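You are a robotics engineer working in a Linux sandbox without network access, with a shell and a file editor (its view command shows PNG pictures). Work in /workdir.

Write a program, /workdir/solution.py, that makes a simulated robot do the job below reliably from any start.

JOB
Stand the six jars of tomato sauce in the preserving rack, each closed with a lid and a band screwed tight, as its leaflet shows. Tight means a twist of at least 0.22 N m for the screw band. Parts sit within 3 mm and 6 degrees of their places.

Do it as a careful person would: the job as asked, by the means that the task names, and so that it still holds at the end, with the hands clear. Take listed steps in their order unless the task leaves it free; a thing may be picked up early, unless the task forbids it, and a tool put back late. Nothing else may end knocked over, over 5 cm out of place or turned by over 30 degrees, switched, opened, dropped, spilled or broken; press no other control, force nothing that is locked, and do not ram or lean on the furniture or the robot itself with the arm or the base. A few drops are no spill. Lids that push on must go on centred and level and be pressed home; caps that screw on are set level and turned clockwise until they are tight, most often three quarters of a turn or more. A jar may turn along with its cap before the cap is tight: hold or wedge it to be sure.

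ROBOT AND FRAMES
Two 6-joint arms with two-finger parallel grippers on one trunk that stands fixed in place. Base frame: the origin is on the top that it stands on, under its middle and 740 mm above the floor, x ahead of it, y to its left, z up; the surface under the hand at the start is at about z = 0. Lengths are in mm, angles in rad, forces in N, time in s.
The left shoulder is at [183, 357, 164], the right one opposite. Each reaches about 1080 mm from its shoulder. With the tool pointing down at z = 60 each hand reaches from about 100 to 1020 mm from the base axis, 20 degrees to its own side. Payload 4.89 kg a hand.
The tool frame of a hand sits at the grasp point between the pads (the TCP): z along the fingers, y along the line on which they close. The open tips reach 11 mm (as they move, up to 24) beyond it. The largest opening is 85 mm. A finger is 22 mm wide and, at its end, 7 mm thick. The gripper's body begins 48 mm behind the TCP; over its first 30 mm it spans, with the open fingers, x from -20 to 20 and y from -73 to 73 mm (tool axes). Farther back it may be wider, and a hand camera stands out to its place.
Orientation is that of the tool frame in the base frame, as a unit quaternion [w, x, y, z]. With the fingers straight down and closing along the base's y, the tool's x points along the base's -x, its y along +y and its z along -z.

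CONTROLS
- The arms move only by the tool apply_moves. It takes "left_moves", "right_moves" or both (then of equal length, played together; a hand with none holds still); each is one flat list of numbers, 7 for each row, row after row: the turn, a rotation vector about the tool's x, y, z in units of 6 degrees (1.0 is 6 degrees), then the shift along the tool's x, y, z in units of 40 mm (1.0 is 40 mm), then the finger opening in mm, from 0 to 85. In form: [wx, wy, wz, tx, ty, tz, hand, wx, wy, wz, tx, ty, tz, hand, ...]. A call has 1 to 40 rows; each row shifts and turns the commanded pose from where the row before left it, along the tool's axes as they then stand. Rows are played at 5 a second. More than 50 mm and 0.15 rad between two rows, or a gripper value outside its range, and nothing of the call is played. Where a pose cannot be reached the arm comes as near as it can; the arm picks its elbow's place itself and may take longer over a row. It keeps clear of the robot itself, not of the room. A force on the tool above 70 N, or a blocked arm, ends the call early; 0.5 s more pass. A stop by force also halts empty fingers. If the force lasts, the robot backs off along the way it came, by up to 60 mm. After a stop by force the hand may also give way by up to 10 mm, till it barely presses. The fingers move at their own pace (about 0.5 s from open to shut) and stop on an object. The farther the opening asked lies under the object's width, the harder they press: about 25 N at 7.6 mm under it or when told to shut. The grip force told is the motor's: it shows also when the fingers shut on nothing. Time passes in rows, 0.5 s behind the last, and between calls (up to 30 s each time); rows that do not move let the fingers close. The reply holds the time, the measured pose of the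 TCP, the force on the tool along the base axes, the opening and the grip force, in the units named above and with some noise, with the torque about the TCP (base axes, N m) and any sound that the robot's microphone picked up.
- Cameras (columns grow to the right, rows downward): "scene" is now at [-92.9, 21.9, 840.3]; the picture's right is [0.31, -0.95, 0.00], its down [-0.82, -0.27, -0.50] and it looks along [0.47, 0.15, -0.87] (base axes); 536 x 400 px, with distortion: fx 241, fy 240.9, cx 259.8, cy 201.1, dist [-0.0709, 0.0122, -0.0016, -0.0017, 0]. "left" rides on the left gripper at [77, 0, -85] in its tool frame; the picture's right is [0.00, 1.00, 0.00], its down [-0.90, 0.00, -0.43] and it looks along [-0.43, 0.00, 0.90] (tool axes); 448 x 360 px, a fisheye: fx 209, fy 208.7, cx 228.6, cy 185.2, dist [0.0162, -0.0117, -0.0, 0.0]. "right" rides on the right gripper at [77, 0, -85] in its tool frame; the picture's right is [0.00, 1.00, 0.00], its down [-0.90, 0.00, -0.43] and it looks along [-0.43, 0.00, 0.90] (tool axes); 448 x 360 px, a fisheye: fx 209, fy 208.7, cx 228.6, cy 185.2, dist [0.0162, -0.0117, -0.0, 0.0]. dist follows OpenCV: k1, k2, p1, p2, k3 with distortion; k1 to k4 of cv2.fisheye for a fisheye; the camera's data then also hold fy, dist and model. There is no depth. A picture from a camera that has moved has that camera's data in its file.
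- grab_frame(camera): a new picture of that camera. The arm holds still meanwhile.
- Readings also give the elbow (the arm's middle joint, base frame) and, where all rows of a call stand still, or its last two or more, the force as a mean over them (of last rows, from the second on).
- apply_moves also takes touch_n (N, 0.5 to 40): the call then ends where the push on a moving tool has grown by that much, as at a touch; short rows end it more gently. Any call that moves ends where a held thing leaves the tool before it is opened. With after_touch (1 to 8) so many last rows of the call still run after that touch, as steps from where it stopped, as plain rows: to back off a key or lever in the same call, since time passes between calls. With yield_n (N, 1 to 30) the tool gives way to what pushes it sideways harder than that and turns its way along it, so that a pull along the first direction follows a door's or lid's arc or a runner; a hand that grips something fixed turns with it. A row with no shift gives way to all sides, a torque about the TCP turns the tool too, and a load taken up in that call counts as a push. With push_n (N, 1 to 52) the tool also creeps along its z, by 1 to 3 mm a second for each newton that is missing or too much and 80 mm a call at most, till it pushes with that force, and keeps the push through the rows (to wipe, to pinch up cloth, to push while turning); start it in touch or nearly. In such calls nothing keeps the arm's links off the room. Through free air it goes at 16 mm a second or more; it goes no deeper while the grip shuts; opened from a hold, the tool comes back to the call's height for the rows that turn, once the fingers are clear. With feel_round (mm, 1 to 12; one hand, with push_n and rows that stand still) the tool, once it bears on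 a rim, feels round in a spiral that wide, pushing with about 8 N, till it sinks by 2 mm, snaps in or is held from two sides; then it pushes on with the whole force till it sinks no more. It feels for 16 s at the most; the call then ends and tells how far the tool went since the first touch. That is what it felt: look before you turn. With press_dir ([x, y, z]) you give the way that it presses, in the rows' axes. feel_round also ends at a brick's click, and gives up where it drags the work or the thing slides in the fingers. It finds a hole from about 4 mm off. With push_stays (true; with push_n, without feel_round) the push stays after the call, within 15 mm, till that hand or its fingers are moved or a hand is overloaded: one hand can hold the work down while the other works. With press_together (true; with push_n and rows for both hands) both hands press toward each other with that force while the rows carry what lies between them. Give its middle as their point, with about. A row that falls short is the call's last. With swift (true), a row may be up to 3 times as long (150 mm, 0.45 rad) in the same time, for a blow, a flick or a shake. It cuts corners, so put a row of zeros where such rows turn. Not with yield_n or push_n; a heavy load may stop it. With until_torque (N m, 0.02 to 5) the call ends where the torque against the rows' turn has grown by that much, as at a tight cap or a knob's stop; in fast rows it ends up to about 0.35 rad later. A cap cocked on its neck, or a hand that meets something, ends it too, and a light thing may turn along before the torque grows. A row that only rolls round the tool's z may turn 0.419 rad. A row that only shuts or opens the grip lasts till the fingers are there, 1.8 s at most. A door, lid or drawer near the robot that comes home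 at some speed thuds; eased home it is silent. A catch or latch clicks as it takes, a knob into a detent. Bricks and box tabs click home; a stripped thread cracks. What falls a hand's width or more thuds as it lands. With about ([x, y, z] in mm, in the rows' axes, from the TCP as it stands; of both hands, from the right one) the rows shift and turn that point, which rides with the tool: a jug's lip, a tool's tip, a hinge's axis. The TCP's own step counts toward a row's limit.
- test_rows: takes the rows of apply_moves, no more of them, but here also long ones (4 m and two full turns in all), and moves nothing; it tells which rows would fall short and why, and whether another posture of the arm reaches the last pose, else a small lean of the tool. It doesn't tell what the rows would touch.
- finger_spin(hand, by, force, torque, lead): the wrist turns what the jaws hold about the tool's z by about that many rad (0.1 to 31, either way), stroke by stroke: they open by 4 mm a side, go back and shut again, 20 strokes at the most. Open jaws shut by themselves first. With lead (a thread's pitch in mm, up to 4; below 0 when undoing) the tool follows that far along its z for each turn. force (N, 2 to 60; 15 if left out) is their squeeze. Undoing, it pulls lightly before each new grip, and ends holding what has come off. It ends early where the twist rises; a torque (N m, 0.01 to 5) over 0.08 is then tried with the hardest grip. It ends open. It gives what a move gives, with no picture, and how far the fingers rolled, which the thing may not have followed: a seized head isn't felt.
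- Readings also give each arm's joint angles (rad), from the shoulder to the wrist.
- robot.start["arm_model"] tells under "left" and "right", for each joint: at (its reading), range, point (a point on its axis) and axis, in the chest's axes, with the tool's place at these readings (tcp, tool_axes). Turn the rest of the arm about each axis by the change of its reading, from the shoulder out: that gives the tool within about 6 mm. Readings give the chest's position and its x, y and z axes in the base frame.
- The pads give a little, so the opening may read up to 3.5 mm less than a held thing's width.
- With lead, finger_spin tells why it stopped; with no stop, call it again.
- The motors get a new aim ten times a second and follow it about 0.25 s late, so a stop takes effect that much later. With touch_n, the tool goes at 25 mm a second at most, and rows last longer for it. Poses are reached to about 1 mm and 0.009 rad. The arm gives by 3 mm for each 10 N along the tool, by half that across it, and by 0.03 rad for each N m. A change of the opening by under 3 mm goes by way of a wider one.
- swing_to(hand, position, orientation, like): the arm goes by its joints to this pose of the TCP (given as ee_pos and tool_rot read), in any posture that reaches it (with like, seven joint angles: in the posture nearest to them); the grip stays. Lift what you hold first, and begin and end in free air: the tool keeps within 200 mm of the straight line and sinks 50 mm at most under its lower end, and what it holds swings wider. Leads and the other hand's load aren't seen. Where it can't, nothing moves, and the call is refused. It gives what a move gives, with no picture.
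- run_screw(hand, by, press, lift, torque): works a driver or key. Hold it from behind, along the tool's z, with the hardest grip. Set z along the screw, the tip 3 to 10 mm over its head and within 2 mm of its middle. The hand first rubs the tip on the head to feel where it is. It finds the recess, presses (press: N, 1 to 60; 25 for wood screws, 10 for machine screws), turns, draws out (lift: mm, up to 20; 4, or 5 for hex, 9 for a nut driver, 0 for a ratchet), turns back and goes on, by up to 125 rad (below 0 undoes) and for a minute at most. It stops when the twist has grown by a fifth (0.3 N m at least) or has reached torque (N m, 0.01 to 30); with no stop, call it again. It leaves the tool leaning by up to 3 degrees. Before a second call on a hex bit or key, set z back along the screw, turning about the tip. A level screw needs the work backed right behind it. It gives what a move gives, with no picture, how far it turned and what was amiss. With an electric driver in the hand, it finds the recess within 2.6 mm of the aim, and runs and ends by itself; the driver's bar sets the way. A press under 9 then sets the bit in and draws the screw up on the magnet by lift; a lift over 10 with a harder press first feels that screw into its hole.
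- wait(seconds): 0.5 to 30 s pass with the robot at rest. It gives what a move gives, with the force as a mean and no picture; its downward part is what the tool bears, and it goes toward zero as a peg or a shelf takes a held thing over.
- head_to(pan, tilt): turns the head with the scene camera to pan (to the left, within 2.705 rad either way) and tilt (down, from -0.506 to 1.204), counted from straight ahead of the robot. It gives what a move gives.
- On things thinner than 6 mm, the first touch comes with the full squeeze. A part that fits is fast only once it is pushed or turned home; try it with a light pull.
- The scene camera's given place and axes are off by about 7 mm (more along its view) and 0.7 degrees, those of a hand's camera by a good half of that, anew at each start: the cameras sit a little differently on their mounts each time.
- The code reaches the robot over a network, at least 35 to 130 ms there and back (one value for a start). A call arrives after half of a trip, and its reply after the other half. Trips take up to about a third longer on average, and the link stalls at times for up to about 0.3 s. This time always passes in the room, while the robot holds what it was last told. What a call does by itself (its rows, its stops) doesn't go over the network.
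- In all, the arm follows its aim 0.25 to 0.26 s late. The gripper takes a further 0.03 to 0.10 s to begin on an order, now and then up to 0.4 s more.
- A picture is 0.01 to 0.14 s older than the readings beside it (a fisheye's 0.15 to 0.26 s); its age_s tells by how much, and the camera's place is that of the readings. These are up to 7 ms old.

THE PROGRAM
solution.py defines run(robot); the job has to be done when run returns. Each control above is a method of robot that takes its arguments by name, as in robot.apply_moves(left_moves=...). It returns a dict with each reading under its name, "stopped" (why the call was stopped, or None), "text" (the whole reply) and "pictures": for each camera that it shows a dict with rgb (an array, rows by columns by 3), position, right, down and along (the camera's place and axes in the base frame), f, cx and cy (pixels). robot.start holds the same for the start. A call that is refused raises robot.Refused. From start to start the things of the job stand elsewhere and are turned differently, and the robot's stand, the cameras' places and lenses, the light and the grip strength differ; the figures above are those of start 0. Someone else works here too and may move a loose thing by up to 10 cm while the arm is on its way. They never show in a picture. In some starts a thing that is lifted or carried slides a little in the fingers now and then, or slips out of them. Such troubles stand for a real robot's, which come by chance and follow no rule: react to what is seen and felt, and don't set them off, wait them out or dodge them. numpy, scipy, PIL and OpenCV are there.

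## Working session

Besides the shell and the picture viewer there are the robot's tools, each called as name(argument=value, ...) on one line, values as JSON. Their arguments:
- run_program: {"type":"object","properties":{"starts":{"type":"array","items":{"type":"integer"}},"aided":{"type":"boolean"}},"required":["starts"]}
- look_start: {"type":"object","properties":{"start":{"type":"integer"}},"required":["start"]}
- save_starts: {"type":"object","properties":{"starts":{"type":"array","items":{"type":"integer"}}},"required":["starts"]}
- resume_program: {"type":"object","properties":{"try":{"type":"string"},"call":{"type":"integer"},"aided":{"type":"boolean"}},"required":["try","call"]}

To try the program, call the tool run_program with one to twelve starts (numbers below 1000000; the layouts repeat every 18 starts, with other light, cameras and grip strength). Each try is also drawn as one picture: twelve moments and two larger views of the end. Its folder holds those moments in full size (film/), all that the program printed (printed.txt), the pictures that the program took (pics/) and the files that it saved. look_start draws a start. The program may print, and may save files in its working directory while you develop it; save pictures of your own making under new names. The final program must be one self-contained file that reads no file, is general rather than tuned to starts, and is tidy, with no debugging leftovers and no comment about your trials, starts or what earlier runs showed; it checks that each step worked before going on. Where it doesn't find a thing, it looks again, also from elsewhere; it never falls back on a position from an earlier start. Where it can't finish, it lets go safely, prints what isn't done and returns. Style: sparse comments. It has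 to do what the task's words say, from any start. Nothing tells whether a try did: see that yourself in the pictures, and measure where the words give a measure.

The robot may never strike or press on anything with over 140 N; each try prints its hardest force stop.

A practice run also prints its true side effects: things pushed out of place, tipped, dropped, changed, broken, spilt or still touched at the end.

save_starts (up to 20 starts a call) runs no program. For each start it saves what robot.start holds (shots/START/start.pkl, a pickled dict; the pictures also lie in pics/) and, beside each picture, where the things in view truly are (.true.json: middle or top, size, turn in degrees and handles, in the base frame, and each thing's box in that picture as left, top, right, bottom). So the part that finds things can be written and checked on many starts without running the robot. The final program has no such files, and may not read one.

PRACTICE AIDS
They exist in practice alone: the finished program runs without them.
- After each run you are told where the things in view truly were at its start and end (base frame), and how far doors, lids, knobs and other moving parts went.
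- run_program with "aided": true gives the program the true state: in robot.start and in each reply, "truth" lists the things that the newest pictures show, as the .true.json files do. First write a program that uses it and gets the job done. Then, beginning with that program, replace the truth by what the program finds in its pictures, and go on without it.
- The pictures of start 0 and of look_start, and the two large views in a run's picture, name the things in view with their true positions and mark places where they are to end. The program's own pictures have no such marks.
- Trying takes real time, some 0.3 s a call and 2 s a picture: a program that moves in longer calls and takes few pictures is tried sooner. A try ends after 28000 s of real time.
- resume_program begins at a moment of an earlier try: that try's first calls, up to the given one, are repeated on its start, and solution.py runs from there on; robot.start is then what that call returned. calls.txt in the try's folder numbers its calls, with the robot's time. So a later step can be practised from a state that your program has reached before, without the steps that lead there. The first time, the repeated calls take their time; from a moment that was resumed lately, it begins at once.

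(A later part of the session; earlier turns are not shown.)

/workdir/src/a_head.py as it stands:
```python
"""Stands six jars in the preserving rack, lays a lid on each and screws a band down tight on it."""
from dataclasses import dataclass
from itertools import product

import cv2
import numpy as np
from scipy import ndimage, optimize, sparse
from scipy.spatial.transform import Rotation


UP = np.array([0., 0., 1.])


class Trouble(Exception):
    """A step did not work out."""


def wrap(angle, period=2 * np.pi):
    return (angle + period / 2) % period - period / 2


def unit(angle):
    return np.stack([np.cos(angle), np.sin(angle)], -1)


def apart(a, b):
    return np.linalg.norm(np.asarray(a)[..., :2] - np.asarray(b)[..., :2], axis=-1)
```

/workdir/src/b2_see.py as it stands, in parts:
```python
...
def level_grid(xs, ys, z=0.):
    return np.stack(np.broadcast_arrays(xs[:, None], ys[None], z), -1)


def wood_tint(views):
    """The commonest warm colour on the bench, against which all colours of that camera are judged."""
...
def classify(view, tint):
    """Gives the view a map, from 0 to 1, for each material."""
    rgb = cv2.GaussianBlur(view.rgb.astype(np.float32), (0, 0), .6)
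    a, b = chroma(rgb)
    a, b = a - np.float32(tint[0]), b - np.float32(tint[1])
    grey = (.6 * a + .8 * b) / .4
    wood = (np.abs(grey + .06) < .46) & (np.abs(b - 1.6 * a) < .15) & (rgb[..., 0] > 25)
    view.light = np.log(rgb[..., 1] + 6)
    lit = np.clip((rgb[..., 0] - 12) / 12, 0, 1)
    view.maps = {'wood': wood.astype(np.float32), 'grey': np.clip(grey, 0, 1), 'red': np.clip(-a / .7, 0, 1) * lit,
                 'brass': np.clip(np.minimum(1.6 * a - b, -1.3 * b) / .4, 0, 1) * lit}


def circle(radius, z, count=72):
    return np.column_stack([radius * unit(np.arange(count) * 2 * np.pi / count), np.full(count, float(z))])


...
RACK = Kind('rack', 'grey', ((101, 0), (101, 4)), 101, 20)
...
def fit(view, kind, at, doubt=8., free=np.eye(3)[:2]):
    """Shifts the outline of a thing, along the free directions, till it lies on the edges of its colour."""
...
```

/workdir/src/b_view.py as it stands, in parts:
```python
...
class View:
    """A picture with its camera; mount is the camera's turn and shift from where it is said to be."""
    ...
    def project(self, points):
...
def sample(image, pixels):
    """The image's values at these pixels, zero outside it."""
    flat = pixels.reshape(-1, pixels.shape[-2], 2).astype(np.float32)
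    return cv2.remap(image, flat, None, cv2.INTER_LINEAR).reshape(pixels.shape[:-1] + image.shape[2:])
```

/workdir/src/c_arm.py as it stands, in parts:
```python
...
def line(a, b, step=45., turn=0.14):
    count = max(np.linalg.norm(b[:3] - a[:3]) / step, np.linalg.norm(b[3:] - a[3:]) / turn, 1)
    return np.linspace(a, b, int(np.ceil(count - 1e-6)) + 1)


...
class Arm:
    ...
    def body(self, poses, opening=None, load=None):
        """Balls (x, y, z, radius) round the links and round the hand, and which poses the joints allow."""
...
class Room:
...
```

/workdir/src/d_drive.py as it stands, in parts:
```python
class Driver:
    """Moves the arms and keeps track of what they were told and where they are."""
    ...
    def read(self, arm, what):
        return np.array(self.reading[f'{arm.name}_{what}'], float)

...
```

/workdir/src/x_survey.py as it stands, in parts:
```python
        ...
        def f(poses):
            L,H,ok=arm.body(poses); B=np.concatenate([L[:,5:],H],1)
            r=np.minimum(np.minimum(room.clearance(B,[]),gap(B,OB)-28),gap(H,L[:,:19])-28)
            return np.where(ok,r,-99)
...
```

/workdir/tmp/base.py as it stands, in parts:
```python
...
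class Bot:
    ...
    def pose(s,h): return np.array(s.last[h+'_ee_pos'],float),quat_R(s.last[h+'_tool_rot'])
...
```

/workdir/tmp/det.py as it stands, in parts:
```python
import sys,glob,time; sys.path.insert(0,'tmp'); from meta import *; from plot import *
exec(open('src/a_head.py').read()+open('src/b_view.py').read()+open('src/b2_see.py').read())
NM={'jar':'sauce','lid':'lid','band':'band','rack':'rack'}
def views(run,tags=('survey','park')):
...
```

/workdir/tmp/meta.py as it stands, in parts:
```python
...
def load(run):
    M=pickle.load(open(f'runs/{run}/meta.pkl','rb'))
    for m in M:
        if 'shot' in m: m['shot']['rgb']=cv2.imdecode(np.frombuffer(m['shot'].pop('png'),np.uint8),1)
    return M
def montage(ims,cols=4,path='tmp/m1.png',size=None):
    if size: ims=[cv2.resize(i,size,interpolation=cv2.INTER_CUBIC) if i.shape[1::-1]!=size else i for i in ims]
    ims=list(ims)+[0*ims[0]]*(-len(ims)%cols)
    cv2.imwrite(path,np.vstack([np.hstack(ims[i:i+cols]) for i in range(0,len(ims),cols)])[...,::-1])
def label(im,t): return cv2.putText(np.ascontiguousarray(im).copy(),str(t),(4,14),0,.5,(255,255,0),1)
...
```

View /workdir/tmp/m1.png

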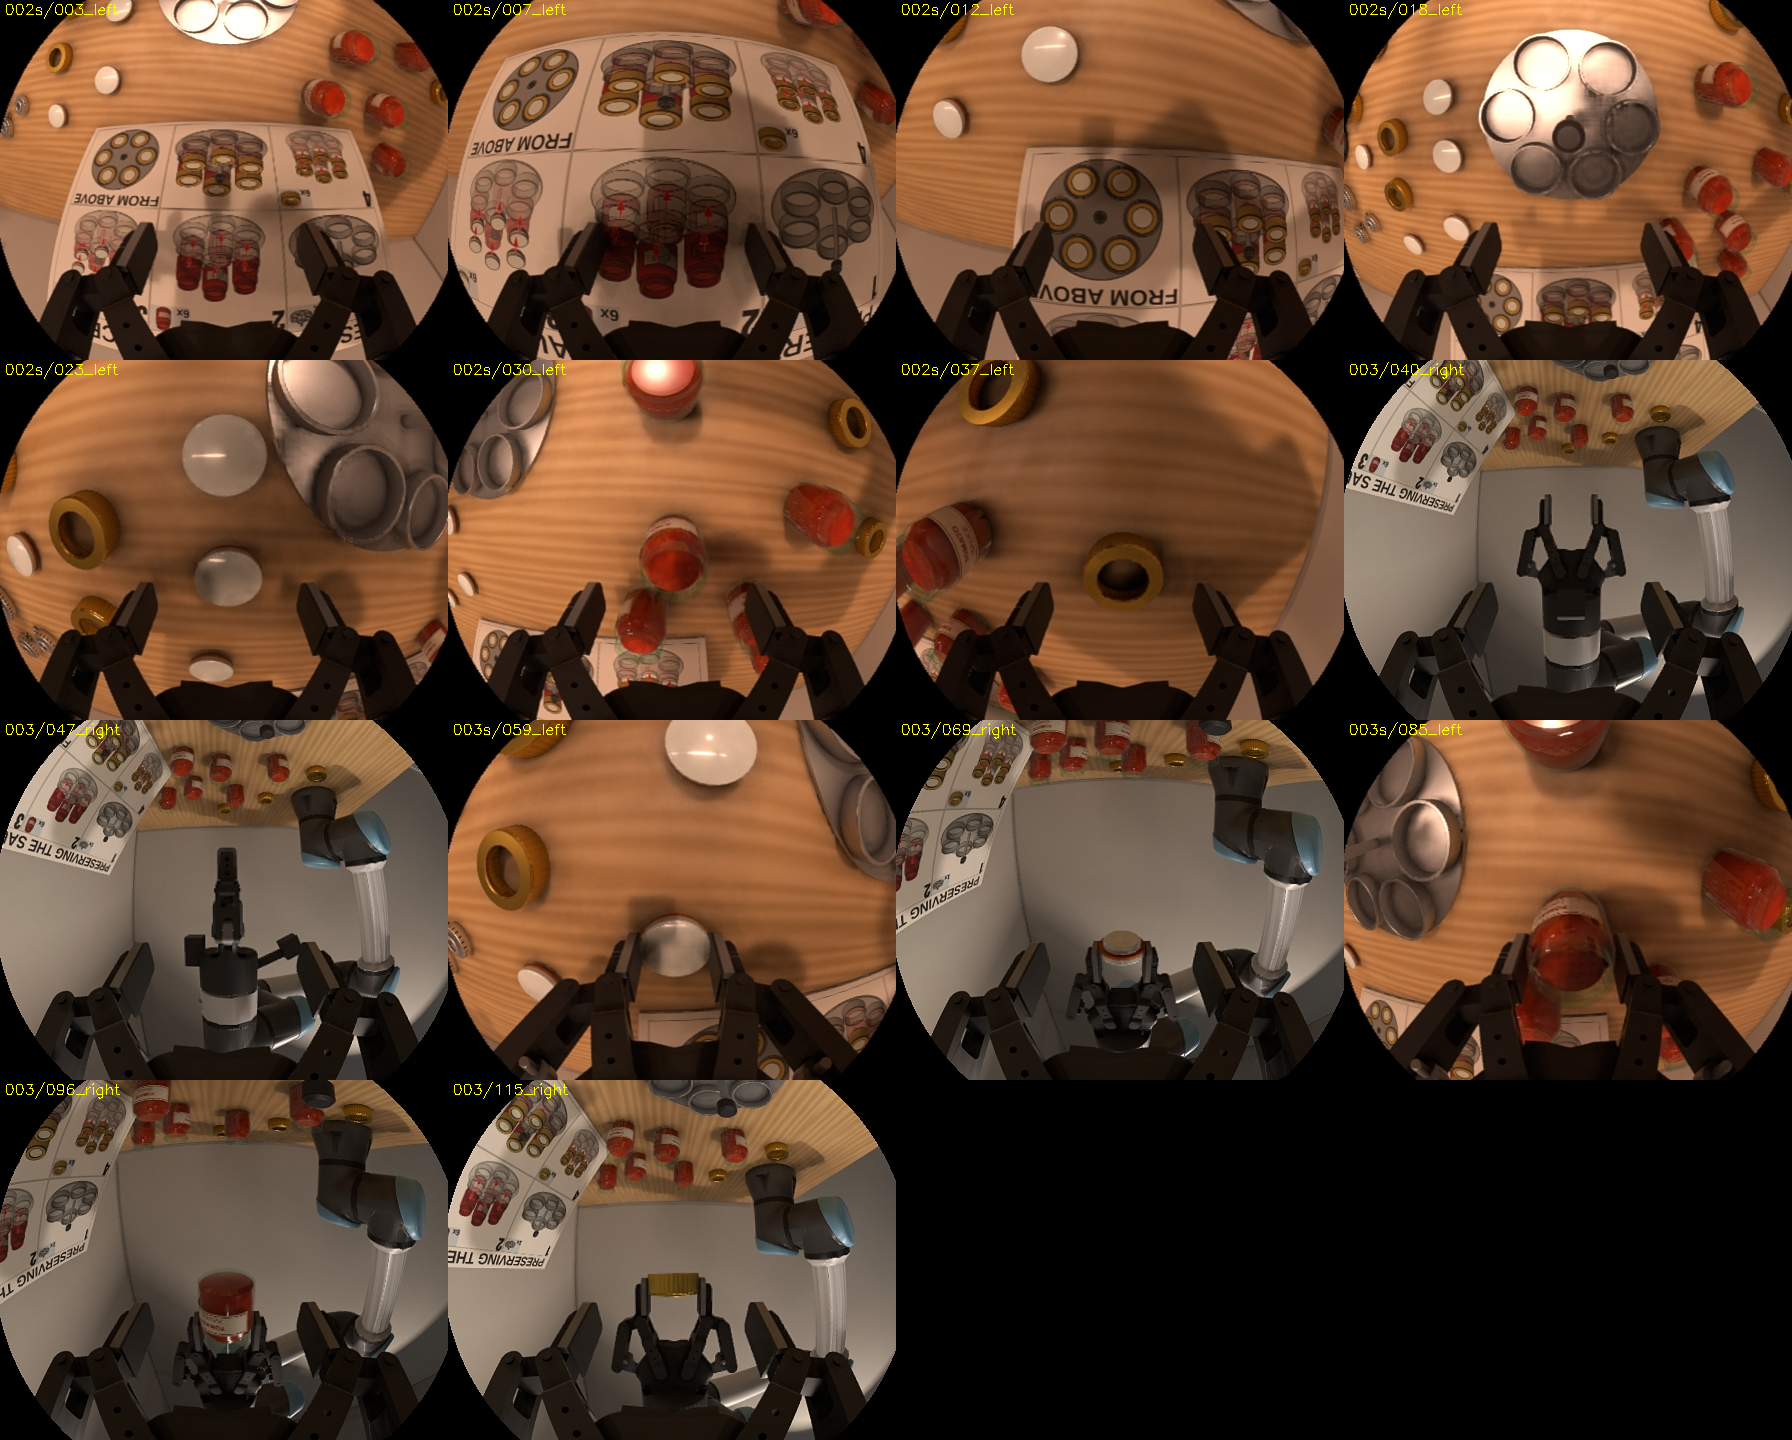

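```bash
cd /workdir; python3 - <<'E'
s=open('src/b2_see.py').read()
s=s.replace("""    view.maps = {'wood': wood.astype(np.float32), 'grey': np.clip(grey, 0, 1), 'red': np.clip(-a / .7, 0, 1) * lit,
                 'brass': np.clip(np.minimum(1.6 * a - b, -1.3 * b) / .4, 0, 1) * lit}
""","""    groove = cv2.morphologyEx(view.light, cv2.MORPH_BLACKHAT, cv2.getStructuringElement(cv2.MORPH_ELLIPSE, (13, 13)))
    view.maps = {'wood': wood.astype(np.float32), 'grey': np.clip(grey, 0, 1), 'red': np.clip(-a / .7, 0, 1) * lit,
                 'brass': np.clip(np.minimum(1.6 * a - b, -1.3 * b) / .4, 0, 1) * lit, 'groove': np.tanh(groove / .4)}
""")
s=s.replace("""def circle(radius""","""def shown(view, colour, points):
    return sample(view.maps[colour], view.project(points))


def circle(radius""")
open('src/b2_see.py','w').write(s)
E
cat > src/c2_bench.py <<'E'


def square(mm):
    return np.ones((int(mm / Room.CELL),) * 2, np.uint8)


def bare_bench(view):
    """Which cells of the bench the view shows to be plain wood."""
    plain = cv2.erode(view.maps['wood'] * (view.maps['groove'] < .7), np.ones((3, 3)))
    bare = sample(plain, view.project(level_grid(Room.X, Room.Y))) > .5
    return ndimage.binary_opening(bare, square(30))


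def find_walls(bare):
    labels, _ = ndimage.label(bare)
    bench = bare & (np.bincount(labels.ravel())[labels] > 150)
    if not bench.any():
        raise Trouble('the bench is not to be seen')
    return Room.Y[bench.sum(0) >= 8].max() + Room.CELL, Room.X[bench.sum(1) >= 12].max() + Room.CELL


def guess_heights(bare, known):
    """Small unknown things are taken to be low, large ones to rise toward the back as a leaning board does."""
    cells = level_grid(Room.X, Room.Y)
    covered = ~bare & (apart(cells[..., None, :], known) > known[:, 2]).all(-1)
    large = ndimage.binary_opening(ndimage.binary_closing(covered & (cells[..., 0] > 200), square(30)), square(110))
    behind = np.cumsum(np.maximum.accumulate(large, 0), 0) * Room.CELL
    return np.maximum(covered * 35., np.minimum(1.7 * behind, 280))
E
cat > tmp/floor2.py <<'E'
import sys; sys.path.insert(0,'tmp')
exec(open('tmp/det.py').read().split("if __name__")[0]); exec(open('src/c_arm.py').read()+open('src/c2_bench.py').read())
OUT=pickle.load(open('tmp/ba.pkl','rb')); ims=[]
for run in sorted(glob.glob('runs/01[12]*'))[:15]:
    V,mounts=views(run[5:])
    for c in mounts: mounts[c][:]=OUT[run[5:]][0][c]
    bare=np.any([bare_bench(v) for v in V],0)
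    K=np.array([[*p,dict(rack=101,jar=26,lid=21.5,band=26)[k]+24] for k,p in OUT[run[5:]][1]]+[[60,420,120],[60,-420,120],[0,0,90]])
    H=guess_heights(bare,K); w=find_walls(bare)
    im=np.stack([np.clip(H*.9+(H>0)*60,0,255),bare*70,~bare*90],-1).astype(np.uint8)
    im=cv2.resize(im,None,fx=2,fy=2,interpolation=cv2.INTER_NEAREST)
    for x,y,r in K: cv2.circle(im,(int((y+905)/5),int((x+155)/5)),int((r-24)/5),(255,255,255),1)
    cv2.line(im,(int((w[0]+905)/5),0),(int((w[0]+905)/5),300),(0,255,255)); cv2.line(im,(0,int((w[1]+155)/5)),(500,int((w[1]+155)/5)),(0,255,255))
    ims.append(label(im[::-1,::-1],run[9:]+' %d %d'%w))
montage(ims,3)
E
python3 tmp/floor2.py
```

```text
(no output)
```

View /workdir/tmp/m1.png

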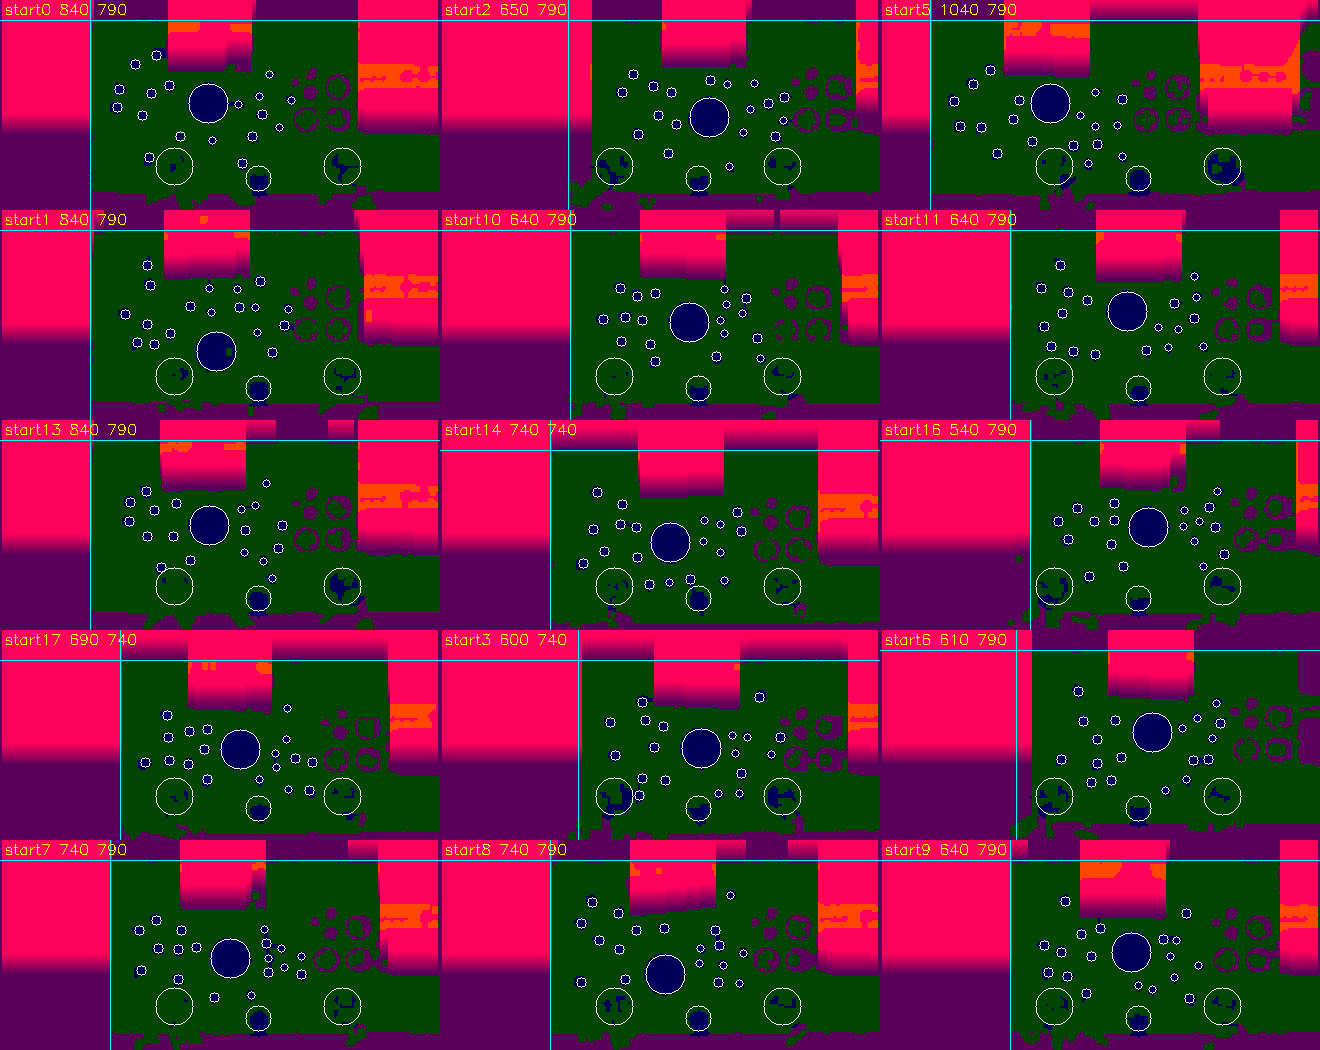

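```bash
cd /workdir; python3 - <<'E'
s=open('src/c2_bench.py').read()
a=s.index('def find_walls'); b=s.index('def guess_heights')
s=s[:a]+'''def blank_out(view, balls):
    for ball in balls:
        rim = view.project(ball[:3] + circle(1.15 * ball[3], 0, 12) @ view.axes.T)
        if (rim != -99).all():
            cv2.fillConvexPoly(view.maps['wood'], rim.astype(np.int32), 0)


def find_walls(bare):
    """Where the bench ends to the left and at the back."""
    across, along = bare[Room.X > 150].sum(0) >= 6, bare.sum(1) >= 15
    if not (across.any() and along.any()):
        raise Trouble('the bench is not to be seen')
    return Room.Y[across].max() + Room.CELL, Room.X[along].max() + Room.CELL


'''+s[b:]
open('src/c2_bench.py','w').write(s)
E
cat > src/c3_rack.py <<'E'


class Rack:
    """Where the rack stands and how far each of its six rings is filled."""
    PITCH_CIRCLE = 68.5
    WALL = np.vstack([circle(29, z, 36) for z in (8, 13)])

    def __init__(self):
        self.at, self.turn = None, 0.
        self.filled = [0] * 6

    def ring(self, slot, turn=0.):
        return self.at + np.r_[self.PITCH_CIRCLE * unit(self.turn + turn + slot * np.pi / 3), 0]

    def posts(self, without=None):
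        posts = [[*self.at[:2], 101, 20], [*self.at[:2], 12, 103]]
        for slot, count in enumerate(self.filled):
            if count and slot != without:
                at = self.ring(slot)[:2]
                posts += [[*at, 26, 54], [*at, *((22, 74), (22, 83), (26, 85))[count - 1]]]
        return posts

    def match(self, view, slot, at):
        """How well the view agrees with this ring's being at these places."""
        if self.filled[slot]:
            return shown(view, 'red', at[:, None] + np.vstack([circle(23, z, 36) for z in (30, 45)])).mean(-1)
        return shown(view, 'groove', at[:, None] + self.WALL).mean(-1)

    def locate(self, view):
        """Finds the rack again in a view from above."""
        steps = np.arange(-132., 133, 6)
        places = self.at + level_grid(steps, steps).reshape(-1, 3)
        plate, around = (np.vstack([circle(r, 4, 30) for r in radii]) for radii in ((60, 80, 94), (109, 124)))
        score = shown(view, 'wood', places[:, None] + around) .mean(1) - shown(view, 'wood', places[:, None] + plate).mean(1)
        seen = fit(view, RACK, places[score.argmax()])
        if seen is None or seen.support < .25 or score.max() < .3:
            return False
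        self.at = seen.at
        self.read_turn(view)
        return True

    def read_turn(self, view):
        turns = np.radians(np.arange(-30, 30, .2))
        score = sum(self.match(view, slot, np.array([self.ring(slot, turn) for turn in turns])) for slot in range(6))
        self.turn += turns[ndimage.gaussian_filter1d(score, 4, mode='wrap').argmax()]
E
cat > tmp/t1.py <<'E'
import sys; sys.path.insert(0,'tmp')
exec(open('tmp/det.py').read().split("if __name__")[0]); exec(''.join(open('src/%s.py'%n).read() for n in('c_arm','c2_bench','c3_rack','d_drive')))
OUT=pickle.load(open('tmp/ba.pkl','rb'))
class R: pass
for run in sorted(glob.glob('runs/01[12]*'))[:15]:
    V,mounts=views(run[5:])
    for c in mounts: mounts[c][:]=OUT[run[5:]][0][c]
    w=find_walls(np.any([bare_bench(v) for v in V],0))
    r=R(); r.start=pickle.load(open('shots/%s/start.pkl'%run.split('start')[1],'rb')); D=Driver(r)
    v=View(r.start['pictures']['scene'],np.zeros(6)); classify(v,wood_tint([v]))
    for a in D.arms: blank_out(v,np.concatenate(a.body(a.pose[None])[:2],1)[0])
    c=[p for k,p in OUT[run[5:]][1] if k=='rack'][0]; yaw=[t['yaw'] for v in V for t in v.truth if 'rack' in t['name']][0]; e=[]
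    for u in V:
        if apart(u.position,c)<260 and u.position[2]<500:
            k=Rack(); k.at=np.r_[c+[50,-70],0]
            e.append('%.1f(%.1f)'%(wrap(np.degrees(k.turn)-yaw,60),apart(k.at,c)) if k.locate(u) else 'x')
    print(run[9:],w[0],w[1],*find_walls(bare_bench(v)),*e)
E
python3 tmp/t1.py
```

```text
start0 840.0 790.0 830.0 780.0 0.4(3.2) 0.6(0.1) 0.4(1.1)
start2 550.0 790.0 400.0 800.0 0.4(0.7) 0.6(0.2) 0.6(0.6)
start5 1040.0 790.0 1030.0 780.0 -0.2(0.5) -0.2(1.2) -0.0(0.7)
start1 840.0 790.0 710.0 780.0 -0.0(1.0) 0.4(0.5)
start10 640.0 790.0 510.0 800.0 -0.0(2.1) -0.2(0.3) -0.4(0.9)
start11 650.0 790.0 530.0 800.0 0.4(2.2) 0.0(0.8) 0.4(0.3)
start13 840.0 790.0 840.0 800.0 0.2(2.0) 0.2(0.6) 0.2(1.1)
start14 740.0 740.0 620.0 750.0 -0.2(1.5) -0.2(0.4) -0.0(0.6)
start16 540.0 790.0 550.0 830.0 0.2(1.5) 0.4(0.1) 0.2(0.8)
start17 690.0 740.0 540.0 720.0 0.4(2.0) 0.2(0.8) 0.2(0.4)
start3 590.0 740.0 590.0 760.0 -0.2(1.3) -0.0(0.4) -0.0(0.4)
start6 540.0 790.0 390.0 780.0 0.4(1.5) 0.4(1.1) 0.4(1.5)
start7 740.0 790.0 740.0 800.0 -0.4(1.7) -0.2(0.9) -0.4(0.5)
start8 740.0 790.0 740.0 800.0 0.2(0.4) 0.2(0.3)
start9 640.0 790.0 660.0 800.0 0.4(1.5) 0.2(0.3) 0.2(0.5)
```

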